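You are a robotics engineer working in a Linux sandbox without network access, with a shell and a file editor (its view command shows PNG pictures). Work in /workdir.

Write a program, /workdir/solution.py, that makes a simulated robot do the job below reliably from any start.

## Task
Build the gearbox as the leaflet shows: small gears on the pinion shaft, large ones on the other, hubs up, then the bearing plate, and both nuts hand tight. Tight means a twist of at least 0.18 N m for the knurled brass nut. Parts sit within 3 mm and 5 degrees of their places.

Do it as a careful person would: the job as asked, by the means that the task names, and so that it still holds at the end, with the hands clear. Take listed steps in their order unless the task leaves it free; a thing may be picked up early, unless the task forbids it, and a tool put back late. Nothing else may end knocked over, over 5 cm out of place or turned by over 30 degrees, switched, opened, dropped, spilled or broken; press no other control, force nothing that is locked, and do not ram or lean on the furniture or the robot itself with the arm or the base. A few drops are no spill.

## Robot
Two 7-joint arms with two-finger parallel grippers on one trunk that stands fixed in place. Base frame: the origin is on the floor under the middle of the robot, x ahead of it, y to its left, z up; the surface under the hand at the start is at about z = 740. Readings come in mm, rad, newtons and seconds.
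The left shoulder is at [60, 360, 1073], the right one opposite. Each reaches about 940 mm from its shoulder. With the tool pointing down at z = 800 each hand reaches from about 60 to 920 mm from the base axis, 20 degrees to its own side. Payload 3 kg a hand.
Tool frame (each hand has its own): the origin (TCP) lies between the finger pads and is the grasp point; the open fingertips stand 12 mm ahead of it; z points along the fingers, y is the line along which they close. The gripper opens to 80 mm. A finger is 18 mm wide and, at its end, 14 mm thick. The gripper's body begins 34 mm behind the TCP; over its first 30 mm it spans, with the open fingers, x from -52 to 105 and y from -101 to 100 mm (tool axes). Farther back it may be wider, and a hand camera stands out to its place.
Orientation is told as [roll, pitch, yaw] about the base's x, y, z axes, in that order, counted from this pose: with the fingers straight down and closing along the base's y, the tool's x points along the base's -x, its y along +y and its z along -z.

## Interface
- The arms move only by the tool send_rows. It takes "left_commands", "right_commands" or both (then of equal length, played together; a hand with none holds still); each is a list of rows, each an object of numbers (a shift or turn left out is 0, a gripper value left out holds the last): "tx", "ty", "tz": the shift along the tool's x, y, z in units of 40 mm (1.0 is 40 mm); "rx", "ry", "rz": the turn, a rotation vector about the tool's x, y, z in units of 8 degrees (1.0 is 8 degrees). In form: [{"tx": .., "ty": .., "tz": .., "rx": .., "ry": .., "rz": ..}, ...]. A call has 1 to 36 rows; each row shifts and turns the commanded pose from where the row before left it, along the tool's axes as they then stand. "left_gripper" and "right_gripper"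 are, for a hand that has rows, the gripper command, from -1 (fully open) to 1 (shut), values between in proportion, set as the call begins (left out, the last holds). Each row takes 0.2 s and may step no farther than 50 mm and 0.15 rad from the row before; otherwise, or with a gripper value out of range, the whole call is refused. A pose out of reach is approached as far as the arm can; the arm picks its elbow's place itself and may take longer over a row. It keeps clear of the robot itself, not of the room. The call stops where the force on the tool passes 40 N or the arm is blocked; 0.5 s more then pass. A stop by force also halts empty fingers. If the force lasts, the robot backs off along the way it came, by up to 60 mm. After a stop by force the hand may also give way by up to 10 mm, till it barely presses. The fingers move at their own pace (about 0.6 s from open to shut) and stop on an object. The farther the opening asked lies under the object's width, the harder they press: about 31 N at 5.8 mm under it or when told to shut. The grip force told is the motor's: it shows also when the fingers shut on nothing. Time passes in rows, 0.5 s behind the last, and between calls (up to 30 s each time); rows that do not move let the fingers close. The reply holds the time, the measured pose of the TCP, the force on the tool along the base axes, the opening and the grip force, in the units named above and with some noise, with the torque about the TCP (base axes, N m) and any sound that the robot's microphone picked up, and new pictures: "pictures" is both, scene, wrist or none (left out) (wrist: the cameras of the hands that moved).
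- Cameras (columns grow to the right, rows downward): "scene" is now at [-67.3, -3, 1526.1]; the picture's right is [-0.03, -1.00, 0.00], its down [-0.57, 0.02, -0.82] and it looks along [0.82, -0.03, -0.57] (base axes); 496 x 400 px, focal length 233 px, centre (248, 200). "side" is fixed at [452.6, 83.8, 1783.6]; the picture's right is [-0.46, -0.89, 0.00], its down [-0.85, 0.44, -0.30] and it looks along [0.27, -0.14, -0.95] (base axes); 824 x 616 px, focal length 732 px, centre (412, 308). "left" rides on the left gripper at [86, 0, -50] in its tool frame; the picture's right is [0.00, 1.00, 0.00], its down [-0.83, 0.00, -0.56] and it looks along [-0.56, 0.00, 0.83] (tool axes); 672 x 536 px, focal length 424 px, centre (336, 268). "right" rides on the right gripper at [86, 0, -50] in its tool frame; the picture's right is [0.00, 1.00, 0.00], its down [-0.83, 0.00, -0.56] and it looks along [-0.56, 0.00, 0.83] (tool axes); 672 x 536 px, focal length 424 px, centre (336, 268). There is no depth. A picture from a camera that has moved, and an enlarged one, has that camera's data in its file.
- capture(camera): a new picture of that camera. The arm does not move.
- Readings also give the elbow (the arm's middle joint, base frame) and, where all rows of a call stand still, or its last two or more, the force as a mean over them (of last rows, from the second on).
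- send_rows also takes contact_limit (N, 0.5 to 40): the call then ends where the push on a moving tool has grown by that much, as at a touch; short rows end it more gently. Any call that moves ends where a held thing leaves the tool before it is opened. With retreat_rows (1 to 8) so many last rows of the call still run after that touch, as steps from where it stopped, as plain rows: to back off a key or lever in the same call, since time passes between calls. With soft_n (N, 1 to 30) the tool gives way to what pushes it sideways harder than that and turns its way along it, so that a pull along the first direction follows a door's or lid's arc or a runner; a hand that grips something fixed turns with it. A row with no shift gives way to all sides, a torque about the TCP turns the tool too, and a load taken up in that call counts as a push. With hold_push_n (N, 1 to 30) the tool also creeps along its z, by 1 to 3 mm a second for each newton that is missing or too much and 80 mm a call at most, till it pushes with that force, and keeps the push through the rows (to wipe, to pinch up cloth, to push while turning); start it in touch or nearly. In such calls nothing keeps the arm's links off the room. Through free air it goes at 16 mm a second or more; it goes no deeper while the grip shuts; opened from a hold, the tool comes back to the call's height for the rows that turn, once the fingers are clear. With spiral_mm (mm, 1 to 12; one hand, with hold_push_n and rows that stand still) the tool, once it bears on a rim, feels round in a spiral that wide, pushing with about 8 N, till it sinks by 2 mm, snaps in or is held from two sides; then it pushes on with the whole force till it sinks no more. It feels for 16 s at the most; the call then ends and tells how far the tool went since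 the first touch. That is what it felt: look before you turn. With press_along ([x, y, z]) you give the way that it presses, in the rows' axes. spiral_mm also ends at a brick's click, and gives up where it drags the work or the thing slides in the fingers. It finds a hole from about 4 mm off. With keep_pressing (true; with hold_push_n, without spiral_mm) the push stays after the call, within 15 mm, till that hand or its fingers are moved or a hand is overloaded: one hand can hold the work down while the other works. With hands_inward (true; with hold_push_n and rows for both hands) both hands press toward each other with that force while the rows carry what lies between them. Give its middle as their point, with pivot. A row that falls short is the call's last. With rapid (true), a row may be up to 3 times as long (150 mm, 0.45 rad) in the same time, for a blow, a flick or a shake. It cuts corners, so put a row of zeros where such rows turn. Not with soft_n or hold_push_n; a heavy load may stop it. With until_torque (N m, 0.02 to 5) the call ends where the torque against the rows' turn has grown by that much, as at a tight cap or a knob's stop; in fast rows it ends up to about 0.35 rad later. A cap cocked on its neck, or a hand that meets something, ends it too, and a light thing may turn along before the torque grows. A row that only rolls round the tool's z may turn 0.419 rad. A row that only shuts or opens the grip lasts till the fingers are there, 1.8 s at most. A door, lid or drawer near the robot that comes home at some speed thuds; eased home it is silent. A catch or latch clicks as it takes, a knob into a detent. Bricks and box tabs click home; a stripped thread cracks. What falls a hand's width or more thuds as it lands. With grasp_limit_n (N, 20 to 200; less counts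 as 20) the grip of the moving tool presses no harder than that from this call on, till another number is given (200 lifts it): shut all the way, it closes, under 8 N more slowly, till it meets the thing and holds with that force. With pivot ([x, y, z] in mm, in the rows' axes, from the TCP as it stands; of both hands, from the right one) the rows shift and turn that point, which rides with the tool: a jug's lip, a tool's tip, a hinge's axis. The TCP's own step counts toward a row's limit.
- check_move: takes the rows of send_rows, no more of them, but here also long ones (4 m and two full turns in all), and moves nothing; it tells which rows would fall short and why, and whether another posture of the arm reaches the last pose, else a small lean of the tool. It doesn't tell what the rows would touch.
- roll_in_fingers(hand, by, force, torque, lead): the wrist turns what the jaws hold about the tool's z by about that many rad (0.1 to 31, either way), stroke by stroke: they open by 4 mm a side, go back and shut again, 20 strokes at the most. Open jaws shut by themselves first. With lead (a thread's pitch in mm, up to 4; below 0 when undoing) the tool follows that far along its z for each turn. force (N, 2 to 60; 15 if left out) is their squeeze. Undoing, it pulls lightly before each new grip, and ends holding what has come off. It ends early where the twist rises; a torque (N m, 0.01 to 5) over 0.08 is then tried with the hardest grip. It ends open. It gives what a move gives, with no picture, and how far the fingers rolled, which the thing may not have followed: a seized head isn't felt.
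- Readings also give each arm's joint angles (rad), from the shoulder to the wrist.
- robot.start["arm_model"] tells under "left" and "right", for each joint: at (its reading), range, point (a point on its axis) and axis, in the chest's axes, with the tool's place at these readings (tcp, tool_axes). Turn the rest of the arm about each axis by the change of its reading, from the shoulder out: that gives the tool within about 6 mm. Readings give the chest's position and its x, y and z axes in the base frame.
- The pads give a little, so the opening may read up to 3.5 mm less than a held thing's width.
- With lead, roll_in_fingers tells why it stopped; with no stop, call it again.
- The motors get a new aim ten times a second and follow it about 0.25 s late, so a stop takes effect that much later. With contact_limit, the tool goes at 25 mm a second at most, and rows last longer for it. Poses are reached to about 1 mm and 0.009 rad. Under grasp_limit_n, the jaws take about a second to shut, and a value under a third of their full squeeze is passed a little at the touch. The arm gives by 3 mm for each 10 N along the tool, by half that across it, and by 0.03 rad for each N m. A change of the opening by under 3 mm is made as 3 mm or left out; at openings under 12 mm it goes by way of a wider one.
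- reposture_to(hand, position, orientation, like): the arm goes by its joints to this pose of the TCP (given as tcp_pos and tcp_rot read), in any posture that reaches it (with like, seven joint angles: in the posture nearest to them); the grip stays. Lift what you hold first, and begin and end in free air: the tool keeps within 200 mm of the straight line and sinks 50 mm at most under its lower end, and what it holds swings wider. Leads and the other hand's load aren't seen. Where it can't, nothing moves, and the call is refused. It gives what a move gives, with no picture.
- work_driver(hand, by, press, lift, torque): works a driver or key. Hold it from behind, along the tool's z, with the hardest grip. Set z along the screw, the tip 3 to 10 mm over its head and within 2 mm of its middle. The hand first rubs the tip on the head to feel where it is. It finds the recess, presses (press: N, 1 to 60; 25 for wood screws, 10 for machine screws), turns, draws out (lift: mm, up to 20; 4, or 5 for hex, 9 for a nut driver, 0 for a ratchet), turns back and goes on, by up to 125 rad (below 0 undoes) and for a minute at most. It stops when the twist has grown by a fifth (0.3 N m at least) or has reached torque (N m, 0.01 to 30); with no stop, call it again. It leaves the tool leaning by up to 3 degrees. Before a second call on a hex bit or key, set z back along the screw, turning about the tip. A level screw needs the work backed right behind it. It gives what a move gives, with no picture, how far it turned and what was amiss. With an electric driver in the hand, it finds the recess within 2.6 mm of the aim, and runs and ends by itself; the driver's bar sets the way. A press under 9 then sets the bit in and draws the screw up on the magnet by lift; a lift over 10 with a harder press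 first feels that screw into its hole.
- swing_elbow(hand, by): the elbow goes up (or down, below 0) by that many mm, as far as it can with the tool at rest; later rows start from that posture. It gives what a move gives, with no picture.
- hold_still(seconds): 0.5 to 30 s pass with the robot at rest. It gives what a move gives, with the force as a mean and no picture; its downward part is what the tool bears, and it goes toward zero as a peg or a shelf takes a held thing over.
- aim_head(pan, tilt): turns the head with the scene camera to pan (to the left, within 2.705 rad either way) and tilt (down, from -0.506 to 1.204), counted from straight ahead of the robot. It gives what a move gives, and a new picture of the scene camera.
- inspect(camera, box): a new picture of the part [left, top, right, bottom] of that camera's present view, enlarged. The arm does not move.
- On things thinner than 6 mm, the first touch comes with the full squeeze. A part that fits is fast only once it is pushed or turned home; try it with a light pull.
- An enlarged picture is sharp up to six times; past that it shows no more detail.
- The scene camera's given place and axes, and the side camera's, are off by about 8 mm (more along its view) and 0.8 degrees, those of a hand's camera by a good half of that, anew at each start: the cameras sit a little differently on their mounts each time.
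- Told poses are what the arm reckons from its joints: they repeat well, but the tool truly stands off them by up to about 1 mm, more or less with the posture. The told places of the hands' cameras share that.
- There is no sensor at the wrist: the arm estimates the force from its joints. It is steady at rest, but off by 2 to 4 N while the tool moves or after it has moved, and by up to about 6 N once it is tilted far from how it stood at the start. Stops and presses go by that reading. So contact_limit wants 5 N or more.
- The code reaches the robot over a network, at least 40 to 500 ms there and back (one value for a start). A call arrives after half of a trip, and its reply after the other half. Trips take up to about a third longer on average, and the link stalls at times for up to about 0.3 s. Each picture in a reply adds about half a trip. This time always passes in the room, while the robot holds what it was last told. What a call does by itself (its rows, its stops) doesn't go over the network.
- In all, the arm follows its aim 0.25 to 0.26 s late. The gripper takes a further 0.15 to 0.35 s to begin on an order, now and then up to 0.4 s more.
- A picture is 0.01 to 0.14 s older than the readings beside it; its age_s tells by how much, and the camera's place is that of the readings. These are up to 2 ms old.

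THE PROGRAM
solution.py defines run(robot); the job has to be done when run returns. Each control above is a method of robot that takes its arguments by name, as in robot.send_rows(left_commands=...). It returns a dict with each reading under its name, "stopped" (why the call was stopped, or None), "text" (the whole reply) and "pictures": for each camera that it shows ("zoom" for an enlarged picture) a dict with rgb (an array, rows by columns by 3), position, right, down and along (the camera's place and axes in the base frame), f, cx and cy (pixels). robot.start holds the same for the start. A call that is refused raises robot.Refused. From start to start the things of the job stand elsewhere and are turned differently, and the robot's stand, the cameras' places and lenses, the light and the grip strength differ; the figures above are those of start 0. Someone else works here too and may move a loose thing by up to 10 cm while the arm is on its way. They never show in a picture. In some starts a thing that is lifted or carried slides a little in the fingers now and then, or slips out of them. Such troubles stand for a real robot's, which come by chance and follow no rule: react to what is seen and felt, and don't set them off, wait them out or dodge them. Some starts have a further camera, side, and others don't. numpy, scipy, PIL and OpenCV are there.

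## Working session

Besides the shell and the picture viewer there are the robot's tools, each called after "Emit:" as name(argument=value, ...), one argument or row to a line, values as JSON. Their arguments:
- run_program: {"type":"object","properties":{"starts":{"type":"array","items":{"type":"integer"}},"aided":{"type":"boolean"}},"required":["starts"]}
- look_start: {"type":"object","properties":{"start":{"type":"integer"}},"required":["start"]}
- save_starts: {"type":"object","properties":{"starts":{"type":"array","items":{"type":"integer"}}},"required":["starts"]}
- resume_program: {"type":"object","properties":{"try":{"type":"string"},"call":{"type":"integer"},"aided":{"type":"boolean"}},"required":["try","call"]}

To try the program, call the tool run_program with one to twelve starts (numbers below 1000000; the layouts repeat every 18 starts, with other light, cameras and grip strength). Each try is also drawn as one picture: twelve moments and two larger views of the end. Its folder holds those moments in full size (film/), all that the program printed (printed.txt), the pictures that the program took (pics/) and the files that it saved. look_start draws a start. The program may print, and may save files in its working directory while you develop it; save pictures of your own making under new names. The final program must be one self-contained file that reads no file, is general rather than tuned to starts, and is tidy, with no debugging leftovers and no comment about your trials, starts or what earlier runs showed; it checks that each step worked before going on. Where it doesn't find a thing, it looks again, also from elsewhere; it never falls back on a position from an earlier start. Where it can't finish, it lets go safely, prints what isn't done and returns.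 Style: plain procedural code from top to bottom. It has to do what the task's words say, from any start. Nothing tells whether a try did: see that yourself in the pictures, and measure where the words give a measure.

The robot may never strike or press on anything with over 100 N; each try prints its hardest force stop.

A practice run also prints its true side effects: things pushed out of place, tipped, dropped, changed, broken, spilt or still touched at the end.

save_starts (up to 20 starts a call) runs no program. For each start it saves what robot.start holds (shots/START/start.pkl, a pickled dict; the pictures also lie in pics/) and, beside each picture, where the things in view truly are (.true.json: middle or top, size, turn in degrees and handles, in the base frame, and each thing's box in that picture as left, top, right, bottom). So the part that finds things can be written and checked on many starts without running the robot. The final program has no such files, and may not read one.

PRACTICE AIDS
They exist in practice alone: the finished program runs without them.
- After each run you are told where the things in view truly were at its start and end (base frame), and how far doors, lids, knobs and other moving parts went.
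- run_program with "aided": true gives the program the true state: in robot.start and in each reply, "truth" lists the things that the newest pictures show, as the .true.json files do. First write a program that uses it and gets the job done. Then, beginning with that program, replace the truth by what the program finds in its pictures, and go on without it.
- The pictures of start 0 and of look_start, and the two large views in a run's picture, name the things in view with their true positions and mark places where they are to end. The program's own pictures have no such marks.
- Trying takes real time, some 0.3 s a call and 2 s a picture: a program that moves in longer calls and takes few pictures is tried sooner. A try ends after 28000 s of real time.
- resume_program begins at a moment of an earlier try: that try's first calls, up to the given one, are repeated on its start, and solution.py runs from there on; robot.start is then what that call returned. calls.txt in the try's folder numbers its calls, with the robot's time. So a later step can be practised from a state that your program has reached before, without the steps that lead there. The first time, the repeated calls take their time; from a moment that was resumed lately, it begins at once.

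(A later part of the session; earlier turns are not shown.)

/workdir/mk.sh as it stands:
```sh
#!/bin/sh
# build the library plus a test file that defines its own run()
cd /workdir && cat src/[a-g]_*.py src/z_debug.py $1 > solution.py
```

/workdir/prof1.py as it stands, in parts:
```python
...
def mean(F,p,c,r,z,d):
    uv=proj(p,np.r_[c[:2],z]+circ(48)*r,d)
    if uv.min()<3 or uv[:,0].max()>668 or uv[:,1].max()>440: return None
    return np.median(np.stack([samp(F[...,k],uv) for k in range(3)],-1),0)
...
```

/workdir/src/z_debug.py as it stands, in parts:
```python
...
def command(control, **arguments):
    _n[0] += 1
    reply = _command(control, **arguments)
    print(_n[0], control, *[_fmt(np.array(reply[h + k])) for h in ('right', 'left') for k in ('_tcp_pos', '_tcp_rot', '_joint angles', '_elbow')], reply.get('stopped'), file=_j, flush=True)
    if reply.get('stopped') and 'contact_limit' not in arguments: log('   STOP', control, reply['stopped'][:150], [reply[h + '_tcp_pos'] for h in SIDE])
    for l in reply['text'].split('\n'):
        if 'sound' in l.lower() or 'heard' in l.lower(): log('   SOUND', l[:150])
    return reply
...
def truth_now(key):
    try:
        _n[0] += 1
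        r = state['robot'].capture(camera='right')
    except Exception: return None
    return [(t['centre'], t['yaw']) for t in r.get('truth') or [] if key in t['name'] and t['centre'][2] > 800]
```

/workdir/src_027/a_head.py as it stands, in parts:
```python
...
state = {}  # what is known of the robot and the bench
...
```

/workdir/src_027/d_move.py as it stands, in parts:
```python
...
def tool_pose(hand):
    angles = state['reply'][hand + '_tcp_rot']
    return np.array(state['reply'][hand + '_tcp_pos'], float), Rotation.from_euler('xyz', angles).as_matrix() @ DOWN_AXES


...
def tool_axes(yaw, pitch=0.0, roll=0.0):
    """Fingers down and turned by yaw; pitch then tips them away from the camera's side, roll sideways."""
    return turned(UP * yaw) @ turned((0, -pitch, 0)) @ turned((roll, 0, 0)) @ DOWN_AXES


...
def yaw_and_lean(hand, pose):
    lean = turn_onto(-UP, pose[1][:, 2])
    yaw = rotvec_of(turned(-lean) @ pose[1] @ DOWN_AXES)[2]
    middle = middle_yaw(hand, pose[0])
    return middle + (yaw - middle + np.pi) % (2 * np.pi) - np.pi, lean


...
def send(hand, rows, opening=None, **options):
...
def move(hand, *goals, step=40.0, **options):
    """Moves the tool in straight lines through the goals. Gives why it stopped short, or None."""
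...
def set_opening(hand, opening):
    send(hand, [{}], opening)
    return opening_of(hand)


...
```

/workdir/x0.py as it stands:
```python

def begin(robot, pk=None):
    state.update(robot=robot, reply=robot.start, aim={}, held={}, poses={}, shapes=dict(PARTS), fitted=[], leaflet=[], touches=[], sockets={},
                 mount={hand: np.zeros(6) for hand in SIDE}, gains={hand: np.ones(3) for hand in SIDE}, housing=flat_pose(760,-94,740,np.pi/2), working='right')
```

Emit:
resume_program(
  try="029_start112",
  call=240,
)

```text
start 112: the program ran to its end; ended at 481 s after 0 calls; force stops 0; side effects: gb plate is still touched; picture: runs/033_start112/film.png
truly, at the start (base frame, mm): pinion shaft middle [869.0, -232.0, 804.0], turned -117.0 degrees; splined shaft middle [837.0, -294.0, 809.0], turned -117.0 degrees; large red marked gear middle [604.0, -246.0, 749.0], turned -57.0 degrees; large yellow marked gear middle [716.0, 205.0, 749.0], turned -122.0 degrees; small yellow marked gear middle [723.0, -315.0, 749.0], turned 101.0 degrees; large green marked gear middle [732.0, -218.0, 749.0], turned -138.0 degrees; small green marked gear middle [574.0, 162.0, 749.0], turned 131.0 degrees; large blue marked gear middle [788.0, -403.0, 749.0], turned 175.0 degrees; small blue marked gear middle [574.0, 254.0, 749.0], turned 152.0 degrees; bearing plate middle [630.0, -28.0, 746.0], turned -104.0 degrees; knurled brass nut middle [680.0, 125.0, 747.0], turned 6.0 degrees; knurled brass nut middle [792.0, 191.0, 747.0], turned -1.0 degrees; shaft block middle [853.0, -263.0, 752.0], turned -117.0 degrees
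truly, at the end (base frame, mm): pinion shaft middle [760.0, -46.0, 827.0], turned -120.0 degrees; splined shaft middle [760.0, -94.0, 832.0], turned -118.0 degrees; large red marked gear middle [760.0, -94.0, 800.0], turned -18.0 degrees; large yellow marked gear middle [760.0, -94.0, 818.0], turned -77.0 degrees; small yellow marked gear middle [760.0, -46.0, 818.0], turned 138.0 degrees; large green marked gear middle [760.0, -94.0, 836.0], turned -104.0 degrees; small green marked gear middle [760.0, -46.0, 836.0], turned 173.0 degrees; large blue marked gear middle [760.0, -94.0, 854.0], turned -145.0 degrees; small blue marked gear middle [760.0, -46.0, 854.0], turned -164.0 degrees; bearing plate middle [760.0, -75.0, 871.0], turned -90.0 degrees; knurled brass nut middle [680.0, 125.0, 747.0], turned 6.0 degrees; knurled brass nut middle [792.0, 191.0, 747.0], turned -1.0 degrees; shaft block middle [853.0, -263.0, 752.0], turned -118.0 degrees; leaflet middle [1065.0, -55.0, 873.0], turned -85.0 degrees
['right_tcp_pos: [760.2, -69.6, 879.5]', 'right_tcp_rot: [0.002, -0.005, 1.576]', 'right_ft_force: [-1.1, 0.1, 1.6]', 'right_ft_torque: [0.0, -0.1, 0.01]', 'right_gripper_width: 21.1', 'right_finger_force: 39.8', 'right_joint angles: [0.229, 0.902, 0.246, 1.211, -0.216, 1.052, -1.086]', 'right_elbow: [345.0, -273.0, 1205.9]', "right joints allow a turn about the tool's z of: [3.491, -2.793]", "stopped in row 10 (right hand): the force on the tool changed by as much as was asked; the commanded pose now lies on the row's line, as far along as the tool got"]
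```

```bash
cd /workdir && cat > x4.py <<'EOF'
def run(robot):
    print([l for l in robot.start['text'].split('\n') if l.startswith(('right', 'stop', 'fing', 'strok'))])
    if robot.start.get('truth'): print([(t['centre'], t['yaw']) for t in robot.start['truth'] if 'brass' in t['name']])
EOF
sh mk.sh x4.py
```

```text
(no output)
```

Emit:
resume_program(
  try="029_start112",
  call=298,
)

```text
start 112: the program ran to its end; ended at 833 s after 0 calls; force stops 0; side effects: none; picture: runs/034_start112/film.png
truly, at the start (base frame, mm): pinion shaft middle [869.0, -232.0, 804.0], turned -117.0 degrees; splined shaft middle [837.0, -294.0, 809.0], turned -117.0 degrees; large red marked gear middle [604.0, -246.0, 749.0], turned -57.0 degrees; large yellow marked gear middle [716.0, 205.0, 749.0], turned -122.0 degrees; small yellow marked gear middle [723.0, -315.0, 749.0], turned 101.0 degrees; large green marked gear middle [732.0, -218.0, 749.0], turned -138.0 degrees; small green marked gear middle [574.0, 162.0, 749.0], turned 131.0 degrees; large blue marked gear middle [788.0, -403.0, 749.0], turned 175.0 degrees; small blue marked gear middle [574.0, 254.0, 749.0], turned 152.0 degrees; bearing plate middle [630.0, -28.0, 746.0], turned -104.0 degrees; knurled brass nut middle [680.0, 125.0, 747.0], turned 6.0 degrees; knurled brass nut middle [792.0, 191.0, 747.0], turned -1.0 degrees; shaft block middle [853.0, -263.0, 752.0], turned -117.0 degrees
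truly, at the end (base frame, mm): pinion shaft middle [760.0, -46.0, 827.0], turned -120.0 degrees; large red marked gear middle [760.0, -94.0, 800.0], turned -18.0 degrees; large yellow marked gear middle [760.0, -94.0, 818.0], turned -77.0 degrees; small yellow marked gear middle [760.0, -46.0, 818.0], turned 138.0 degrees; large green marked gear middle [760.0, -94.0, 836.0], turned -104.0 degrees; small green marked gear middle [760.0, -46.0, 836.0], turned 173.0 degrees; large blue marked gear middle [760.0, -94.0, 854.0], turned -145.0 degrees; small blue marked gear middle [760.0, -46.0, 854.0], turned -164.0 degrees; bearing plate middle [760.0, -75.0, 870.0], turned -90.0 degrees; knurled brass nut middle [760.0, -2.0, 885.0], turned 65.0 degrees; leaflet middle [1065.0, -55.0, 873.0], turned -85.0 degrees; shaft block middle [853.0, -263.0, 752.0], turned -118.0 degrees
['right_tcp_pos: [760.0, -2.3, 899.0]', 'right_tcp_rot: [0.007, 0.0, -1.405]', 'right_ft_force: [1.2, -1.1, -0.1]', 'right_mean force: [1.22, -1.01, -0.06]', 'right_ft_torque: [0.06, 0.08, -0.07]', 'right_gripper_width: 38.9', 'right_finger_force: 0.0', 'right_joint angles: [0.567, 1.004, -0.173, 0.965, 0.155, 1.176, 1.819]', 'right_elbow: [329.1, -204.9, 1173.9]', 'fingers rolled: 18.675', 'strokes: 7']
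```

Emit:
resume_program(
  try="029_start112",
  call=300,
)

```text
start 112: the program ran to its end; ended at 905 s after 0 calls; force stops 0; side effects: none; picture: runs/035_start112/film.png
truly, at the start (base frame, mm): pinion shaft middle [869.0, -232.0, 804.0], turned -117.0 degrees; splined shaft middle [837.0, -294.0, 809.0], turned -117.0 degrees; large red marked gear middle [604.0, -246.0, 749.0], turned -57.0 degrees; large yellow marked gear middle [716.0, 205.0, 749.0], turned -122.0 degrees; small yellow marked gear middle [723.0, -315.0, 749.0], turned 101.0 degrees; large green marked gear middle [732.0, -218.0, 749.0], turned -138.0 degrees; small green marked gear middle [574.0, 162.0, 749.0], turned 131.0 degrees; large blue marked gear middle [788.0, -403.0, 749.0], turned 175.0 degrees; small blue marked gear middle [574.0, 254.0, 749.0], turned 152.0 degrees; bearing plate middle [630.0, -28.0, 746.0], turned -104.0 degrees; knurled brass nut middle [680.0, 125.0, 747.0], turned 6.0 degrees; knurled brass nut middle [792.0, 191.0, 747.0], turned -1.0 degrees; shaft block middle [853.0, -263.0, 752.0], turned -117.0 degrees
truly, at the end (base frame, mm): pinion shaft middle [760.0, -46.0, 827.0], turned -120.0 degrees; large red marked gear middle [760.0, -94.0, 800.0], turned -18.0 degrees; large yellow marked gear middle [760.0, -94.0, 818.0], turned -77.0 degrees; small yellow marked gear middle [760.0, -46.0, 818.0], turned 138.0 degrees; large green marked gear middle [760.0, -94.0, 836.0], turned -104.0 degrees; small green marked gear middle [760.0, -46.0, 836.0], turned 173.0 degrees; large blue marked gear middle [760.0, -94.0, 854.0], turned -145.0 degrees; small blue marked gear middle [760.0, -46.0, 854.0],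 turned -164.0 degrees; bearing plate middle [760.0, -75.0, 870.0], turned -90.0 degrees; knurled brass nut middle [760.0, -2.0, 882.0], turned 78.0 degrees; leaflet middle [1065.0, -55.0, 873.0], turned -85.0 degrees; shaft block middle [853.0, -263.0, 752.0], turned -118.0 degrees
['right_tcp_pos: [760.0, -1.6, 896.3]', 'right_tcp_rot: [-0.008, 0.01, -1.401]', 'right_ft_force: [0.1, 0.5, 0.3]', 'right_mean force: [0.19, 0.46, 0.32]', 'right_ft_torque: [-0.06, -0.06, -0.1]', 'right_gripper_width: 38.8', 'right_finger_force: 0.0', 'right_joint angles: [0.56, 1.025, -0.173, 0.93, 0.171, 1.204, 1.808]', 'right_elbow: [332.1, -205.9, 1167.9]', 'fingers rolled: 18.675', 'strokes: 7']
```

Emit:
resume_program(
  try="029_start112",
  call=302,
)

```text
start 112: the program ran to its end; ended at 979 s after 0 calls; force stops 0; side effects: none; picture: runs/036_start112/film.png
truly, at the start (base frame, mm): pinion shaft middle [869.0, -232.0, 804.0], turned -117.0 degrees; splined shaft middle [837.0, -294.0, 809.0], turned -117.0 degrees; large red marked gear middle [604.0, -246.0, 749.0], turned -57.0 degrees; large yellow marked gear middle [716.0, 205.0, 749.0], turned -122.0 degrees; small yellow marked gear middle [723.0, -315.0, 749.0], turned 101.0 degrees; large green marked gear middle [732.0, -218.0, 749.0], turned -138.0 degrees; small green marked gear middle [574.0, 162.0, 749.0], turned 131.0 degrees; large blue marked gear middle [788.0, -403.0, 749.0], turned 175.0 degrees; small blue marked gear middle [574.0, 254.0, 749.0], turned 152.0 degrees; bearing plate middle [630.0, -28.0, 746.0], turned -104.0 degrees; knurled brass nut middle [680.0, 125.0, 747.0], turned 6.0 degrees; knurled brass nut middle [792.0, 191.0, 747.0], turned -1.0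 degrees; shaft block middle [853.0, -263.0, 752.0], turned -117.0 degrees
truly, at the end (base frame, mm): pinion shaft middle [760.0, -46.0, 827.0], turned -120.0 degrees; splined shaft middle [760.0, -94.0, 832.0], turned -118.0 degrees; large red marked gear middle [760.0, -94.0, 800.0], turned -18.0 degrees; large yellow marked gear middle [760.0, -94.0, 818.0], turned -77.0 degrees; small yellow marked gear middle [760.0, -46.0, 818.0], turned 138.0 degrees; large green marked gear middle [760.0, -94.0, 836.0], turned -104.0 degrees; small green marked gear middle [760.0, -46.0, 836.0], turned 173.0 degrees; large blue marked gear middle [760.0, -94.0, 854.0], turned -145.0 degrees; small blue marked gear middle [760.0, -46.0, 854.0], turned -164.0 degrees; bearing plate middle [760.0, -75.0, 870.0], turned -90.0 degrees; knurled brass nut middle [760.0, -2.0, 881.0], turned 37.0 degrees; leaflet middle [1065.0, -55.0, 873.0], turned -85.0 degrees; shaft block middle [853.0, -263.0, 752.0], turned -118.0 degrees
['right_tcp_pos: [760.0, -1.4, 894.8]', 'right_tcp_rot: [0.011, 0.0, 2.018]', 'right_ft_force: [-0.4, 0.6, 0.6]', 'right_mean force: [-0.58, 0.56, 0.49]', 'right_ft_torque: [-0.17, -0.22, -0.18]', 'right_gripper_width: 38.6', 'right_finger_force: 0.0', 'right_joint angles: [0.318, 1.049, 0.304, 0.913, -0.279, 1.225, -1.445]', 'right_elbow: [350.1, -238.9, 1161.9]', 'fingers rolled: 4.59', 'strokes: 8']
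```

```bash
cd /workdir && cat x0.py > x5.py && cat >> x5.py <<'EOF'
def run(robot):
    begin(robot)
    p = tool_pose('right')[0] * (0, 0, 0) + (760, -1.7, 894)
    def nut(): return [(t[0][2], t[1]) for t in truth_now('brass') if t[0][1] > -20]
    print(nut())
    for z, opening in ((894, 40), (894, 0), (891, 0)):
        p[2] = z
        for limit in (0.1, 0.15, 0.19, 0.22, 0.25, 0.3, 0.35):
            set_opening('right', 40)
            move('right', (p, tool_axes(0.9)))
            set_opening('right', opening)
            f = state['reply']['right_finger_force']
            y0 = yaw_and_lean('right', tool_pose('right'))[0]
            r = send('right', [dict(rz=0.5)] * 12, until_torque=limit)
            state['aim']['right'] = None
            print(z, opening, limit, f, bool(r['stopped']), round(y0 - yaw_and_lean('right', tool_pose('right'))[0], 2), r['right_ft_torque'], nut())
    set_opening('right', 40)
EOF
sh mk.sh x5.py
```

```text
(no output)
```

Emit:
resume_program(
  try="029_start112",
  call=302,
  aided=true,
)

```text
start 112: the program ran to its end; ended at 1114 s after 107 calls; force stops 0; side effects: none; picture: runs/037_start112/film.png
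truly, at the start (base frame, mm): pinion shaft middle [869.0, -232.0, 804.0], turned -117.0 degrees; splined shaft middle [837.0, -294.0, 809.0], turned -117.0 degrees; large red marked gear middle [604.0, -246.0, 749.0], turned -57.0 degrees; large yellow marked gear middle [716.0, 205.0, 749.0], turned -122.0 degrees; small yellow marked gear middle [723.0, -315.0, 749.0], turned 101.0 degrees; large green marked gear middle [732.0, -218.0, 749.0], turned -138.0 degrees; small green marked gear middle [574.0, 162.0, 749.0], turned 131.0 degrees; large blue marked gear middle [788.0, -403.0, 749.0], turned 175.0 degrees; small blue marked gear middle [574.0, 254.0, 749.0], turned 152.0 degrees; bearing plate middle [630.0, -28.0, 746.0], turned -104.0 degrees; knurled brass nut middle [680.0, 125.0, 747.0], turned 6.0 degrees; knurled brass nut middle [792.0, 191.0, 747.0], turned -1.0 degrees; shaft block middle [853.0, -263.0, 752.0], turned -117.0 degrees
truly, at the end (base frame, mm): pinion shaft middle [760.0, -46.0, 827.0], turned -120.0 degrees; splined shaft middle [760.0, -94.0, 832.0], turned -118.0 degrees; large red marked gear middle [760.0, -94.0, 800.0], turned -18.0 degrees; large yellow marked gear middle [760.0, -94.0, 818.0], turned -77.0 degrees; small yellow marked gear middle [760.0, -46.0, 818.0], turned 138.0 degrees; large green marked gear middle [760.0, -94.0, 836.0], turned -104.0 degrees; small green marked gear middle [760.0, -46.0, 836.0], turned 173.0 degrees; large blue marked gear middle [760.0, -94.0, 854.0], turned -145.0 degrees; small blue marked gear middle [760.0, -46.0, 854.0], turned -164.0 degrees; bearing plate middle [760.0, -75.0, 870.0], turned -90.0 degrees; knurled brass nut middle [760.0, -148.0, 881.0], turned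 -63.0 degrees; knurled brass nut middle [760.0, -2.0, 881.0], turned 35.0 degrees; leaflet middle [1065.0, -55.0, 873.0], turned -85.0 degrees; shaft block middle [853.0, -263.0, 752.0], turned -118.0 degrees
[(881.0, 37.0)]
894 40 0.1 0.1 True 0.23 [-0.15, -0.1, -0.07] [(881.0, 37.0)]
894 40 0.15 0.0 False 0.84 [-0.1, -0.18, -0.07] [(881.0, 37.0)]
894 40 0.19 0.1 False 0.84 [-0.04, -0.04, -0.15] [(881.0, 37.0)]
894 40 0.22 0.2 False 0.84 [-0.13, -0.17, -0.13] [(881.0, 37.0)]
894 40 0.25 0.0 False 0.84 [-0.07, -0.02, -0.14] [(881.0, 37.0)]
894 40 0.3 0.0 False 0.84 [0.08, -0.05, -0.09] [(881.0, 37.0)]
894 40 0.35 0.2 False 0.84 [-0.11, -0.03, -0.07] [(881.0, 37.0)]
894 0 0.1 40.1 True 0.01 [0.07, 0.17, -0.3] [(881.0, 36.0)]
894 0 0.15 39.7 True 0.02 [-0.06, 0.05, -0.32] [(881.0, 36.0)]
894 0 0.19 40.0 True 0.02 [-0.18, -0.03, -0.27] [(881.0, 36.0)]
894 0 0.22 40.2 True 0.02 [-0.02, 0.18, -0.4] [(881.0, 36.0)]
894 0 0.25 40.2 True 0.03 [0.08, -0.02, -0.23] [(881.0, 35.0)]
894 0 0.3 39.4 True 0.13 [-0.06, -0.05, -0.23] [(881.0, 32.0)]
894 0 0.35 39.7 True 0.07 [0.03, -0.07, -0.37] [(881.0, 32.0)]
891 0 0.1 40.3 True 0.03 [0.08, 0.15, -0.2] [(881.0, 35.0)]
891 0 0.15 39.7 True 0.02 [-0.1, -0.23, -0.25] [(881.0, 36.0)]
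891 0 0.19 39.5 True 0.02 [-0.05, -0.09, -0.19] [(881.0, 35.0)]
891 0 0.22 40.4 True 0.03 [0.03, -0.13, -0.31] [(881.0, 35.0)]
891 0 0.25 39.2 True 0.04 [0.02, -0.17, -0.33] [(881.0, 34.0)]
891 0 0.3 40.1 True 0.05 [0.1, 0.14, -0.33] [(881.0, 34.0)]
891 0 0.35 38.8 True 0.05 [-0.03, -0.27, -0.27] [(881.0, 35.0)]
```

```bash
cd /workdir && cat x0.py > x5.py && cat >> x5.py <<'EOF'
def run(robot):
    begin(robot)
    p = np.array((760, -1.7, 893.0))
    def nut(): return [t[1] for t in truth_now('brass') if t[0][1] > -20]
    def twist(way, limit, n=12, rate=0.5):
        set_opening('right', 40)
        move('right', (p, tool_axes(0.9 if way > 0 else 0.0)))
        set_opening('right', 0)
        a = nut()
        f = state['reply']['right_finger_force']
        y0 = yaw_and_lean('right', tool_pose('right'))[0]
        r = send('right', [dict(rz=rate * way)] * n, **(dict(until_torque=limit) if limit else {}))
        state['aim']['right'] = None
        y1 = yaw_and_lean('right', tool_pose('right'))[0]
        b = nut()
        t1 = np.mean([send('right', [{}])['right_ft_torque'][2] for _ in range(8)])
        set_opening('right', 40)
        t0 = np.mean([send('right', [{}])['right_ft_torque'][2] for _ in range(8)])
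        print(way, limit, f, bool(r['stopped']), 'turned', round(np.degrees(y0 - y1), 1), 'held', round(t1 - t0, 2), a, b, nut())
    print(nut())
    for limit in (0.13, 0.16, 0.19, 0.22, 0.25, 0.3, None): twist(-1, limit, 6)
    for limit in (0.13, 0.13, 0.13, 0.13, 0.16, 0.19, 0.22, 0.25, 0.3, 0.35, 0.4, 0.5, None, None): twist(1, limit, 30, 0.25)
EOF
sh mk.sh x5.py
```

```text
(no output)
```

Emit:
resume_program(
  try="029_start112",
  call=302,
  aided=true,
)

```text
start 112: the program ran to its end; ended at 1529 s after 505 calls; force stops 0; side effects: none; picture: runs/038_start112/film.png
truly, at the start (base frame, mm): pinion shaft middle [869.0, -232.0, 804.0], turned -117.0 degrees; splined shaft middle [837.0, -294.0, 809.0], turned -117.0 degrees; large red marked gear middle [604.0, -246.0, 749.0], turned -57.0 degrees; large yellow marked gear middle [716.0, 205.0, 749.0], turned -122.0 degrees; small yellow marked gear middle [723.0, -315.0, 749.0], turned 101.0 degrees; large green marked gear middle [732.0, -218.0, 749.0], turned -138.0 degrees; small green marked gear middle [574.0, 162.0, 749.0], turned 131.0 degrees; large blue marked gear middle [788.0, -403.0, 749.0], turned 175.0 degrees; small blue marked gear middle [574.0, 254.0, 749.0], turned 152.0 degrees; bearing plate middle [630.0, -28.0, 746.0], turned -104.0 degrees; knurled brass nut middle [680.0, 125.0, 747.0], turned 6.0 degrees; knurled brass nut middle [792.0, 191.0, 747.0], turned -1.0 degrees; shaft block middle [853.0, -263.0, 752.0], turned -117.0 degrees
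truly, at the end (base frame, mm): pinion shaft middle [760.0, -46.0, 827.0], turned -120.0 degrees; splined shaft middle [760.0, -94.0, 832.0], turned -118.0 degrees; large red marked gear middle [760.0, -94.0, 800.0], turned -18.0 degrees; large yellow marked gear middle [760.0, -94.0, 818.0], turned -77.0 degrees; small yellow marked gear middle [760.0, -46.0, 818.0], turned 138.0 degrees; large green marked gear middle [760.0, -94.0, 836.0], turned -104.0 degrees; small green marked gear middle [760.0, -46.0, 836.0], turned 173.0 degrees; large blue marked gear middle [760.0, -94.0, 854.0], turned -145.0 degrees; small blue marked gear middle [760.0, -46.0, 854.0], turned -164.0 degrees; bearing plate middle [760.0, -75.0, 870.0], turned -90.0 degrees; knurled brass nut middle [760.0, -148.0, 881.0], turned -63.0 degrees; knurled brass nut middle [760.0, -2.0, 881.0], turned 28.0 degrees; leaflet middle [1065.0, -55.0, 873.0], turned -85.0 degrees; shaft block middle [853.0, -263.0, 752.0], turned -118.0 degrees
[37.0]
-1 0.13 40.3 True turned -0.5 held -0.06 [37.0] [39.0] [40.0]
-1 0.16 39.7 False turned -24.2 held -0.02 [40.0] [64.0] [64.0]
-1 0.19 39.8 False turned -23.9 held -0.07 [64.0] [88.0] [88.0]
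-1 0.22 40.3 False turned -23.8 held 0.0 [88.0] [112.0] [112.0]
-1 0.25 40.0 False turned -24.0 held 0.02 [112.0] [136.0] [136.0]
-1 0.3 40.0 False turned -24.1 held 0.02 [136.0] [160.0] [160.0]
-1 None 40.2 False turned -24.0 held -0.05 [161.0] [-175.0] [-174.0]
1 0.13 40.3 True turned 21.3 held -0.02 [-174.0] [164.0] [164.0]
1 0.13 40.0 False turned 60.2 held 0.07 [164.0] [103.0] [103.0]
1 0.13 39.8 True turned 51.6 held 0.01 [103.0] [51.0] [51.0]
1 0.13 39.7 True turned 1.5 held 0.02 [51.0] [50.0] [50.0]
1 0.16 40.1 True turned 2.7 held -0.01 [50.0] [47.0] [47.0]
1 0.19 40.1 True turned 2.9 held 0.02 [47.0] [44.0] [44.0]
1 0.22 39.5 True turned 1.8 held 0.04 [44.0] [41.0] [41.0]
1 0.25 39.6 True turned 3.2 held 0.1 [41.0] [37.0] [37.0]
1 0.3 40.3 True turned 1.8 held -0.04 [37.0] [35.0] [35.0]
1 0.35 40.0 True turned 3.5 held -0.0 [35.0] [35.0] [35.0]
1 0.4 39.9 True turned 11.7 held 0.08 [35.0] [30.0] [29.0]
1 0.5 40.3 True turned 8.7 held -0.03 [29.0] [29.0] [29.0]
1 None 39.8 False turned 59.5 held -0.08 [29.0] [28.0] [29.0]
1 None 39.8 False turned 59.8 held -0.07 [29.0] [27.0] [28.0]
```

```bash
cd /workdir && cat x0.py > x5.py && cat >> x5.py <<'EOF'
def run(robot):
    begin(robot)
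    p = np.array((760, -1.7, 893.0))
    def nut(): return [t[1] for t in truth_now('brass') if t[0][1] > -20]
    def twist(way, limit, n=12, rate=0.5, grip=200, opening=0):
        set_opening('right', 40)
        move('right', (p, tool_axes(0.9 if way > 0 else 0.0)))
        send('right', [{}], opening, grasp_limit_n=grip)
        f = state['reply']['right_finger_force']
        y0 = yaw_and_lean('right', tool_pose('right'))[0]
        r = send('right', [dict(rz=rate * way)] * n, **(dict(until_torque=limit) if limit else {}))
        state['aim']['right'] = None
        y1 = yaw_and_lean('right', tool_pose('right'))[0]
        set_opening('right', 40)
        print(way, limit, f, bool(r['stopped']), 'turned', round(np.degrees(y0 - y1), 1), nut())
    for grip in (20, 25, 30, 35, 200):
        twist(-1, None, 12)
        twist(1, None, 24, 0.5, grip); twist(1, None, 24, 0.5, grip)
        if grip == 20:
            for limit in (0.2, 0.24, 0.28, 0.32, 0.36): twist(1, limit, 24, 0.5, grip)
    for limit in (0.45, 0.5, 0.55, 0.6): twist(1, limit, 24, 0.5)
    for torque in (None, 0.08):
        for k in range(3): twist(-1, None, 30, 0.6)
        move('right', (p + (0, 0, 1), tool_axes(1.57)))
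        for k in range(2):
            r = command('roll_in_fingers', hand='right', by=12, force=15, lead=1.25, **(dict(torque=torque) if torque else {}))
            state['aim']['right'] = None
            print('roll', torque, r['stopped'], r['fingers rolled'], r['strokes'], r['right_tcp_rot'], nut())
EOF
sh mk.sh x5.py
```

```text
(no output)
```

Emit:
resume_program(
  try="029_start112",
  call=302,
  aided=true,
)

```text
start 112: the program ran to its end; ended at 1486 s after 190 calls; force stops 0; side effects: none; picture: runs/039_start112/film.png
truly, at the start (base frame, mm): pinion shaft middle [869.0, -232.0, 804.0], turned -117.0 degrees; splined shaft middle [837.0, -294.0, 809.0], turned -117.0 degrees; large red marked gear middle [604.0, -246.0, 749.0], turned -57.0 degrees; large yellow marked gear middle [716.0, 205.0, 749.0], turned -122.0 degrees; small yellow marked gear middle [723.0, -315.0, 749.0], turned 101.0 degrees; large green marked gear middle [732.0, -218.0, 749.0], turned -138.0 degrees; small green marked gear middle [574.0, 162.0, 749.0], turned 131.0 degrees; large blue marked gear middle [788.0, -403.0, 749.0], turned 175.0 degrees; small blue marked gear middle [574.0, 254.0, 749.0], turned 152.0 degrees; bearing plate middle [630.0, -28.0, 746.0], turned -104.0 degrees; knurled brass nut middle [680.0, 125.0, 747.0], turned 6.0 degrees; knurled brass nut middle [792.0, 191.0, 747.0], turned -1.0 degrees; shaft block middle [853.0, -263.0, 752.0], turned -117.0 degrees
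truly, at the end (base frame, mm): pinion shaft middle [760.0, -46.0, 827.0], turned -120.0 degrees; splined shaft middle [760.0, -94.0, 832.0], turned -118.0 degrees; large red marked gear middle [760.0, -94.0, 800.0], turned -18.0 degrees; large yellow marked gear middle [760.0, -94.0, 818.0], turned -77.0 degrees; small yellow marked gear middle [760.0, -46.0, 818.0], turned 138.0 degrees; large green marked gear middle [760.0, -94.0, 836.0], turned -104.0 degrees; small green marked gear middle [760.0, -46.0, 836.0], turned 173.0 degrees; large blue marked gear middle [760.0, -94.0, 854.0], turned -145.0 degrees; small blue marked gear middle [760.0, -46.0, 854.0], turned -164.0 degrees; bearing plate middle [760.0, -75.0, 870.0], turned -90.0 degrees; knurled brass nut middle [760.0, -148.0, 881.0], turned -63.0 degrees; knurled brass nut middle [760.0, -2.0, 881.0], turned 55.0 degrees; leaflet middle [1065.0, -55.0, 873.0], turned -85.0 degrees; shaft block middle [853.0, -263.0, 752.0], turned -118.0 degrees
-1 None 40.3 False turned -48.0 [85.0]
1 None 18.8 False turned 95.4 [40.0]
1 None 17.7 False turned 95.8 [39.0]
1 0.2 19.7 True turned 0.3 [39.0]
1 0.24 18.2 True turned 1.9 [39.0]
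1 0.28 19.7 True turned 0.9 [39.0]
1 0.32 19.4 True turned 7.4 [38.0]
1 0.36 18.1 True turned 63.9 [38.0]
-1 None 40.3 False turned -48.2 [86.0]
1 None 23.0 False turned 95.9 [38.0]
1 None 23.7 False turned 95.3 [36.0]
-1 None 40.2 False turned -48.3 [85.0]
1 None 26.7 False turned 95.4 [36.0]
1 None 27.3 False turned 95.6 [34.0]
-1 None 40.1 False turned -47.8 [82.0]
1 None 31.2 False turned 95.5 [34.0]
1 None 31.6 False turned 95.7 [32.0]
-1 None 40.7 False turned -48.1 [61.0]
1 None 39.9 False turned 95.5 [29.0]
1 None 39.9 False turned 95.6 [28.0]
1 0.45 40.0 True turned 9.6 [28.0]
1 0.5 40.2 True turned 73.5 [27.0]
1 0.55 40.2 False turned 96.2 [26.0]
1 0.6 39.9 False turned 95.6 [24.0]
-1 None 40.3 False turned -143.9 [95.0]
-1 None 40.2 False turned -144.0 [-121.0]
-1 None 39.7 False turned -144.2 [24.0]
roll None it turns too hard, or the strokes slip, at about 0.47 N m 6.545 7 [0.0, -0.002, 2.346] [30.0]
roll None it turns too hard, or the strokes slip, at about 0.45 N m 0.768 4 [0.0, -0.002, 2.647] [29.0]
-1 None 40.2 False turned -144.2 [157.0]
-1 None 40.0 False turned -144.0 [-59.0]
-1 None 39.6 False turned -144.3 [86.0]
roll 0.08 the twist at the wrist rose to the torque asked for 6.615 5 [0.005, -0.007, 1.949] [55.0]
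roll 0.08 the twist at the wrist rose to the torque asked for 0.035 2 [0.004, -0.007, 1.782] [55.0]
```

```bash
cd /workdir && cat x3.py; ls runs | grep -E "^02[456]"; cat runs/026*/printed.txt | cut -c1-170 | head -80
```

```text
# test: where do parts come to rest when they leave the fingers near the housing
_fit_part = fit_part
_rng = np.random.default_rng()
def fit_part(name):
    part = PARTS[name]
    if part['kind'] == 'shaft': return _fit_part(name)
    try: fetch(name)
    except RuntimeError as why:
        log('SKIP', why); return True
    seat = seat_of(name)
    goal = tool_for('right', np.array([seat[0][0], seat[0][1], entry_height(part) + 15]), housing_yaw())
    up = raised(tool_pose('right'), goal[0][2] + 3 - tool_pose('right')[0][2])
    path = poses_between('right', up, goal, 30.0)
    k = int(_rng.integers(max(len(path) - 7, 1), len(path) + 2))
    move('right', up, *path[:k], step=31.0)
    if 'right' in state['held']: del state['held']['right']
    here = tool_pose('right')[0]
    move('right', *(path[k:k + 4] or [goal]), step=31.0, opening=part['grip'] + 5)
    send('right', [{}] * 8)
    park('right')
    key = name.replace(' gear', '').replace('first ', '').replace('second ', '')
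    seen = {}
    for cam in ('scene', 'side'):
        try:
            for t in state['robot'].capture(camera=cam)['truth']:
                if key in t['name']: seen[tuple(t['centre'])] = t['tilt']
        except Exception: pass
    log('DROP', name, here, 'k', k - len(path), seen)
    for c, tilt in seen.items():
        state['poses'][name] = flat_pose(c[0], c[1], c[2] - part['height'] / 2)
    return True
024_start8
025_start12
026_start0
026_start13
026_start2
026_start4
026_start6
026_start9
```

```bash
cd /workdir && grep -h DROP runs/026*/log.txt | cut -d' ' -f4- | cut -c1-150
```

```text
large red gear [629.3 -244.0 934.7] k -7 {(661.0, -208.0, 749.0): 0}
large yellow gear [652.2 -132.3 933.5] k -4 {(647.0, -111.0, 759.0): 16}
small yellow gear [680.0 -197.7 922.8] k -6 {(699.0, -177.0, 755.0): 12}
large green gear [701.6 -185.9 930.6] k -4 {(672.0, -187.0, 758.0): 180}
small green gear [744.3 -21.3 921.2] k -1 {(971.0, -27.0, 749.0): 180}
large blue gear [738.1 -203.3 931.5] k -4 {(709.0, -271.0, 749.0): 180}
small blue gear [672.9 65.0 923.4] k -5 {(644.0, 25.0, 754.0): 144}
bearing plate [758.8 -69.1 922.3] k 0 {(760.0, -75.0, 870.0): 0}
first nut [676.6 -4.20 922.4] k -6 {(718.0, -78.0, 777.0): 0, (895.0, 175.0, 747.0): 0}
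large red gear [684.0 -173.5 934.3] k -4 {(713.0, -82.0, 798.0): 35}
large yellow gear [633.0 8.50 933.6] k -6 {(645.0, -19.0, 750.0): 174}
small yellow gear [699.4 -176.1 921.9] k -5 {(619.0, -155.0, 755.0): 23}
large green gear [759.8 -95.1 930.9] k 0 {(758.0, -94.0, 894.0): 17}
small green gear [760.5 -47.0 921.3] k 0 {(760.0, -42.0, 884.0): 26}
large blue gear [734.4 -229.7 931.3] k -5 {(707.0, -310.0, 749.0): 0}
small blue gear [707.6 21.7 921.9] k -3 {(722.0, -25.0, 793.0): 94}
first nut [689.8 -21.6 921.0] k -5 {(738.0, -76.0, 796.0): 75, (829.0, 134.0, 747.0): 0}
large red gear [740.0 -115.0 932.7] k -1 {(779.0, -111.0, 807.0): 75}
large yellow gear [726.2 -51.1 931.7] k -2 {(728.0, -49.0, 801.0): 55}
small yellow gear [759.4 -45.9 919.8] k 1 {(758.0, -45.0, 884.0): 19}
large green gear [720.4 -236.8 934.1] k -5 {(720.0, -244.0, 749.0): 0}
small green gear [655.1 131.2 923.1] k -7 {(138.0, -609.0, 9.0): 180}
large blue gear [742.1 -234.5 931.1] k -5 {(1125.0, -831.0, 9.0): 180}
small blue gear [670.5 72.6 922.9] k -5 {(614.0, 34.0, 757.0): 22}
bearing plate [641.1 -73.3 925.1] k -4 {(674.0, -82.0, 759.0): 90}
first nut [676.3 27.1 920.5] k -7 {(648.0, 103.0, 753.0): 90, (580.0, 30.0, 747.0): 0}
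large red gear [760.2 -93.8 930.9] k 1 {(760.0, -94.0, 800.0): 0}
large yellow gear [632.3 16.30 932.9] k -6 {(656.0, -49.0, 750.0): 173}
small yellow gear [733.7 -233.6 922.9] k -7 {(564.0, -369.0, 749.0): 0}
large green gear [737.0 -194.0 933.2] k -4 {(637.0, -259.0, 749.0): 0}
small green gear [723.3 -4.00 920.5] k -2 {(731.0, -27.0, 785.0): 136}
large blue gear [762.9 -123.4 932.1] k -1 {(760.0, -94.0, 818.0): 0}
small blue gear [655.2 89.6 922.4] k -6 {(623.0, 56.0, 753.0): 151}
bearing plate [628.8 -82.3 923.3] k -5 {(651.0, -79.0, 761.0): 10}
first nut [751.2 -119.6 920.3] k -1 {(689.0, -18.0, 747.0): 180, (792.0, 191.0, 747.0): 0}
large red gear [738.6 -115.4 932.3] k -1 {(760.0, -94.0, 800.0): 0}
large yellow gear [743.5 -70.8 930.3] k -1 {(761.0, -99.0, 894.0): 33}
small yellow gear [735.1 -242.4 921.9] k -7 {(784.0, -202.0, 755.0): 124}
large green gear [729.3 -170.0 932.4] k -4 {(558.0, -164.0, 749.0): 180}
small green gear [732.8 -11.60 922.2] k -3 {(723.0, -61.0, 793.0): 61}
large blue gear [739.3 -263.8 932.2] k -6 {(744.0, -230.0, 749.0): 0}
small blue gear [672.8 64.3 922.5] k -5 {(607.0, 32.0, 749.0): 0}
bearing plate [759.5 -69.6 923.3] k 1 {(760.0, -74.0, 912.0): 3}
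first nut [693.6 2.90 920.3] k -6 {(686.0, -16.0, 747.0): 180, (842.0, 118.0, 747.0): 0}
large red gear [664.5 -191.5 933.8] k -5 {(672.0, -468.0, 9.0): 0}
large yellow gear [679.8 -154.1 932.6] k -4 {(733.0, -98.0, 803.0): 65}
small yellow gear [739.3 -96.5 921.4] k -2 {(726.0, -52.0, 785.0): 131}
large green gear [757.0 -114.2 929.0] k -1 {(625.0, -250.0, 749.0): 0}
small green gear [724.1 -4.40 919.7] k -2 {(737.0, -20.0, 785.0): 135}
large blue gear [758.5 -123.1 930.5] k -1 {(534.0, -116.0, 749.0): 0}
small blue gear [688.2 48.3 921.8] k -4 {(740.0, 20.0, 786.0): 145}
bearing plate [674.4 -59.4 925.5] k -3 {(616.0, -56.0, 746.0): 180}
first nut [678.5 -37.1 921.1] k -5 {(709.0, -94.0, 803.0): 121, (831.0, 201.0, 747.0): 0}
```

```bash
cd /workdir && grep -n -B1 -A1 roll runs/029_start111/calls.txt | awk '{printf "%s %s %s | ", $1,$2,$4} NR%8==0{print ""}'; echo; cat sub.py; cat off.py; cat ev.sh
```

```text
250-250 562.0 send_rows | 251:251 628.5 roll_in_fingers | 252-252 634.7 send_rows | 253:253 700.5 roll_in_fingers | 254-254 706.5 send_rows | 255:255 762.4 roll_in_fingers | 256:256 769.8 roll_in_fingers | 257-257 771.2 send_rows | 
--   | 288-288 843.2 send_rows | 289:289 909.3 roll_in_fingers | 290-290 915.1 send_rows | 291:291 981.4 roll_in_fingers | 292-292 987.0 send_rows | 293:293 1047.3 roll_in_fingers | 294-294 1049.3 send_rows | 
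295:295 1109.5 roll_in_fingers | 296:296 1116.9 roll_in_fingers | 297-297 1118.4 send_rows | 
def sub(p, pairs):
    s=open(p).read()
    for a,b in pairs:
        assert a in s, (p,a)
        s=s.replace(a,b)
    open(p,'w').write(s)
def between(p,a,b,new):
    s=open(p).read();i=s.index(a);j=s.index(b,i) if b else len(s)
    open(p,'w').write(s[:i]+new+s[j:])
import pickle,glob,numpy as np,time
for f in ('a_head','b_see'): exec(open(f'/workdir/src/{f}.py').read())
import os
if os.path.exists('/workdir/src/c_find.py'): exec(open('/workdir/src/c_find.py').read())
from PIL import Image
def load(f): return pickle.load(open(f,'rb'))
state["shapes"]=dict(PARTS)
cal=load('/workdir/cal.pkl')
STARTS=(1,2,3,4,5,6,7,13)
def use(s):
    state['mount']={h:cal[s,h][0] for h in SIDE};state['gains']={h:(cal[s,h][3].mean()/cal[s,h][3]).astype(np.float32) for h in SIDE}
    state['housing']=flat_pose(760,-94.2,740,np.pi/2)
def vw(f):
    p=load(f);v=make_view(p,p['hand'],p['tcp'],p['w']);v['truth']={t['name'].replace(' marked',''):t for t in p['truth']};return v
def kv(f):
    d=load(f);state.update(mount=d['mount'],gains=d['gains'],housing=d['housing']);d['rgb']=cv2.imdecode(d['rgb'],1);develop(d);return d
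def overlay(v,part,pose,half=110,sc=2,span=1.5,centre=None):
    c=project(v,placed(pose,[0,0,part.get('height',0)/2]) if centre is None else centre)
    M=np.array([[-sc,0,sc*(half+c[0])],[0,-sc,sc*(half+c[1])]],float)
    im=cv2.warpAffine(v['rgb'],M,(2*half*sc,2*half*sc),flags=cv2.INTER_CUBIC)
    P,N,m=seen_edges(v,part,pose,span)
    for p,n,e in zip(P,N,m):
        a=M@np.r_[project(v,p),1];cv2.circle(im,tuple(a.round().astype(int)),1,(0,255,255),-1)
        if np.isfinite(e): b=M@np.r_[project(v,p-n*e),1];cv2.circle(im,tuple(b.round().astype(int)),1,(255,0,255),-1)
    return im
def sheet(ims,cols):
    ims=ims+[ims[0]*0]*(-len(ims)%cols)
    Image.fromarray(np.vstack([np.hstack(ims[i:i+cols]) for i in range(0,len(ims),cols)])).save('/workdir/pics/a.png')
#!/bin/sh
# notable events of a run
for f in runs/$1*/log.txt; do echo "== $f"; grep -E "STOP|LOST|FAILED|again|spiral|drag|width|search|SOUND|upset|turn over|stand up" $f | grep -v "torque asked" | cut -c1-${2:-170} | sed 's/; the commanded pose is now the measured one//; s/send_rows stopped in//' | head -${3:-14}; done
```

```bash
cd /workdir && cat > x4.py <<'EOF'
def run(robot):
    print([l for l in robot.start['text'].split('\n') if l.startswith(('right_tcp', 'right_ft', 'right_grip', 'stop', 'fing', 'strok'))])
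EOF
sh mk.sh x4.py; paste <(awk 'NR>1{printf "%d %.1f\n", $1, $2-p} {p=$2}' runs/029_start111/calls.txt) <(awk 'NR>1{printf "%d %.1f\n", $1, $2-p} {p=$2}' runs/031_start111/calls.txt) | awk '{d=$2-$4; if (d>0.6||d<-0.6) print}' | head -8; sh ev.sh 031_start111
```

```text
18 4.3	18 3.5
22 1.9	22 1.2
35 4.3	35 3.5
36 3.6	36 3.0
91 4.2	91 3.5
98 3.9	98 1.2
99 1.2	99 4.9
100 2.5	100 1.3
== runs/031_start111/log.txt
```

Emit:
resume_program(
  try="029_start111",
  call=293,
)

```text
start 111: the program ran to its end; ended at 1048 s after 0 calls; force stops 1, the hardest at 40 N; side effects: none; picture: runs/040_start111/film.png
truly, at the start (base frame, mm): pinion shaft middle [848.0, -287.0, 804.0], turned -105.0 degrees; splined shaft middle [830.0, -354.0, 809.0], turned -105.0 degrees; large red marked gear middle [617.0, -287.0, 749.0], turned -60.0 degrees; large yellow marked gear middle [728.0, 180.0, 749.0], turned -128.0 degrees; small yellow marked gear middle [622.0, -428.0, 749.0], turned 104.0 degrees; large green marked gear middle [728.0, -263.0, 749.0], turned -121.0 degrees; small green marked gear middle [594.0, 200.0, 749.0], turned 121.0 degrees; large blue marked gear middle [698.0, -392.0, 749.0], turned 177.0 degrees; small blue marked gear middle [624.0, 312.0, 749.0], turned 120.0 degrees; bearing plate middle [589.0, -43.0, 746.0], turned -80.0 degrees; knurled brass nut middle [625.0, 102.0, 747.0], turned -19.0 degrees; knurled brass nut middle [706.0, 267.0, 747.0], turned 18.0 degrees
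truly, at the end (base frame, mm): pinion shaft middle [760.0, -46.0, 827.0], turned -102.0 degrees; splined shaft middle [760.0, -94.0, 832.0], turned -104.0 degrees; large red marked gear middle [760.0, -94.0, 800.0], turned -23.0 degrees; large yellow marked gear middle [760.0, -94.0, 818.0], turned -70.0 degrees; small yellow marked gear middle [760.0, -46.0, 818.0], turned 148.0 degrees; large green marked gear middle [760.0, -94.0, 836.0], turned -78.0 degrees; small green marked gear middle [760.0, -46.0, 836.0], turned 156.0 degrees; large blue marked gear middle [760.0, -94.0, 854.0], turned -141.0 degrees; small blue marked gear middle [760.0, -46.0, 854.0], turned 158.0 degrees; bearing plate middle [760.0, -75.0, 870.0], turned -90.0 degrees; knurled brass nut middle [760.0, -148.0, 881.0], turned 26.0 degrees; knurled brass nut middle [760.0, -2.0, 881.0], turned 48.0 degrees; leaflet middle [1013.0, -4.0, 873.0], turned -86.0 degrees; shaft block middle [839.0, -320.0, 752.0], turned -105.0 degrees
['right_tcp_pos: [760.3, -2.4, 893.8]', 'right_tcp_rot: [0.0, -0.007, 2.117]', 'right_ft_force: [-0.6, -0.6, 0.6]', 'right_ft_torque: [0.07, 0.11, 0.03]', 'right_gripper_width: 39.7', 'stops so far: 1, the hardest at 40 N', 'fingers rolled: 9.931', 'strokes: 7']
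```

```bash
cd /workdir && paste <(awk 'NR>1{printf "%d %.1f %.1f\n", $1, $2, $2-p} {p=$2}' runs/029_start111/calls.txt) <(awk 'NR>1{printf "%d %.1f\n", $1, $2-p} {p=$2}' runs/031_start111/calls.txt) | sed -n 88,112p | paste - - ; sed -n 10,24p runs/031_start111/log.txt | cut -c1-200
```

```text
89 195.5 1.1	89 1.1	90 201.2 5.7	90 5.5
91 205.4 4.2	91 3.5	92 206.6 1.2	92 1.2
93 210.4 3.8	93 3.9	94 211.5 1.1	94 1.1
95 213.4 1.9	95 2.4	96 215.8 2.4	96 2.1
97 217.0 1.2	97 1.6	98 220.9 3.9	98 1.2
99 222.1 1.2	99 4.9	100 224.6 2.5	100 1.3
101 226.7 2.1	101 2.6	102 228.3 1.6	102 1.6
103 229.5 1.2	103 1.3	104 234.3 4.8	104 5.4
105 235.6 1.3	105 3.4	106 238.2 2.6	106 1.3
107 239.7 1.5	107 3.7	108 241.1 1.4	108 1.3
109 245.9 4.8	109 2.5	110 249.2 3.3	110 2.1
111 250.4 1.2	111 1.6	112 254.3 3.9	112 1.2
113 255.4 1.1	113 3.7	
137 #64   hold pinion shaft [-0.488 -0.214 94.3] (TRUE (([-0.715 -0.966 38.8] 0)))
143 #66   hold pinion shaft [-0.488 -0.214 94.3] (TRUE (([-0.527 -0.997 38.8] 0)))
146 #68 inserted pinion shaft False 771.1 seat 771.0 entry 788.0 (-2.10 -1.000 2.80) (TRUE (([-0.625 -0.296 38.4] 0)))
156 #73   top -0.700
156 #73 come down right large red gear [616.0 -287.2 763.0] (0.816 [0.000 -0.000 0.000]) room 30.0 (42.5 0.000)
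160 #75   sight large red gear gear [616.5 -286.4 740.0] 1.000
165 #77   sight large red gear gear [616.4 -286.5 740.0] 1.000
172 #81   hold large red gear [0.293 -0.397 22.3] was [-0.031 0.026 22.3] 1.000 24.0 (TRUE (([0.606 -1.25 13.50] 0)))
178 #83   hold large red gear [0.319 -0.204 22.2] was [0.293 -0.397 22.3] 1.000 24.0 (TRUE (([0.795 -0.780 12.80] 0)))
183 #85 inserted large red gear False 838.5 seat 791.0 entry 893.0 (1.20 -1.40 -2.00) (TRUE (([1.13 -0.473 12.70] 0)))
191 #89   seated large red gear 0.810 0.155 (((760.0 -94.0 800.0) -24.0 0))
197 #90 come down left large yellow gear [727.0 179.7 763.0] (-0.749 [0.000 -0.000 0.000]) room 11.99 (42.5 0.000)
202 #92   sight large yellow gear gear [727.2 179.3 740.0] 0.830
206 #94   sight large yellow gear gear [727.4 179.2 740.0] 0.950
214 #98   hold large yellow gear [-0.076 -0.203 22.4] was [-0.154 -0.026 22.7] 1.000 25.6 (TRUE (([0.661 0.563 13.10] 0)))
```

Emit:
resume_program(
  try="029_start111",
  call=98,
)

```text
start 111: the program ran to its end; ended at 221 s after 0 calls; force stops 0; side effects: none; picture: runs/041_start111/film.png
truly, at the start (base frame, mm): pinion shaft middle [848.0, -287.0, 804.0], turned -105.0 degrees; splined shaft middle [830.0, -354.0, 809.0], turned -105.0 degrees; large red marked gear middle [617.0, -287.0, 749.0], turned -60.0 degrees; large yellow marked gear middle [728.0, 180.0, 749.0], turned -128.0 degrees; small yellow marked gear middle [622.0, -428.0, 749.0], turned 104.0 degrees; large green marked gear middle [728.0, -263.0, 749.0], turned -121.0 degrees; small green marked gear middle [594.0, 200.0, 749.0], turned 121.0 degrees; large blue marked gear middle [698.0, -392.0, 749.0], turned 177.0 degrees; small blue marked gear middle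 [624.0, 312.0, 749.0], turned 120.0 degrees; bearing plate middle [589.0, -43.0, 746.0], turned -80.0 degrees; knurled brass nut middle [625.0, 102.0, 747.0], turned -19.0 degrees; knurled brass nut middle [706.0, 267.0, 747.0], turned 18.0 degrees
truly, at the end (base frame, mm): pinion shaft middle [760.0, -46.0, 827.0], turned -101.0 degrees; splined shaft middle [760.0, -94.0, 832.0], turned -104.0 degrees; large red marked gear middle [760.0, -94.0, 800.0], turned -23.0 degrees; large yellow marked gear middle [672.0, 194.0, 749.0], turned -121.0 degrees; small yellow marked gear middle [622.0, -428.0, 749.0], turned 104.0 degrees; large green marked gear middle [728.0, -263.0, 749.0], turned -121.0 degrees; small green marked gear middle [594.0, 200.0, 749.0], turned 121.0 degrees; large blue marked gear middle [698.0, -392.0, 749.0], turned 177.0 degrees; small blue marked gear middle [624.0, 312.0, 749.0], turned 120.0 degrees; bearing plate middle [589.0, -43.0, 746.0], turned -80.0 degrees; knurled brass nut middle [625.0, 102.0, 747.0], turned -19.0 degrees; knurled brass nut middle [706.0, 267.0, 747.0], turned 18.0 degrees; leaflet middle [1013.0, -4.0, 873.0], turned -86.0 degrees; shaft block middle [839.0, -320.0, 752.0], turned -105.0 degrees
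['right_tcp_pos: [479.5, -399.6, 999.7]', 'right_tcp_rot: [-0.002, -0.002, 0.0]', 'right_ft_force: [0.2, -1.5, 0.1]', 'right_ft_torque: [0.06, 0.07, 0.06]', 'right_gripper_width: 80.0']
```

```bash
cd /workdir && paste <(awk 'NR>1{printf "%d %.1f\n", $1, $2-p} {p=$2}' runs/029_start111/calls.txt | tail -n +98) <(awk 'NR>1{printf "%d %.1f\n", $1, $2-p} {p=$2}' runs/031_start111/calls.txt | tail -n +93) | awk '{d=$2-$4; if (d>0.8||d<-0.8) print}' | head -40 | paste - - - -
```

```text
256 7.4	251 0.5	257 1.4	252 7.6	258 5.5	253 0.5	261 3.9	256 1.2
262 1.2	257 4.9	265 2.4	260 3.9	266 2.1	261 1.2	267 1.6	262 2.5
273 1.4	268 3.0	274 4.0	269 1.6	275 4.5	270 1.4	276 1.2	271 3.2
279 2.6	274 3.6	280 2.1	275 1.2	282 1.2	277 2.1	283 3.8	278 1.5
285 1.4	280 3.8	286 2.2	281 1.2	289 66.1	284 1.6	290 5.8	285 1.4
293 60.3	288 66.1	294 2.0	289 5.7	295 60.2	290 39.9	296 7.4	291 0.5
297 1.5	292 7.6	298 2.0	293 0.5	301 3.7	296 1.3		297 1.5
	298 3.5			
```

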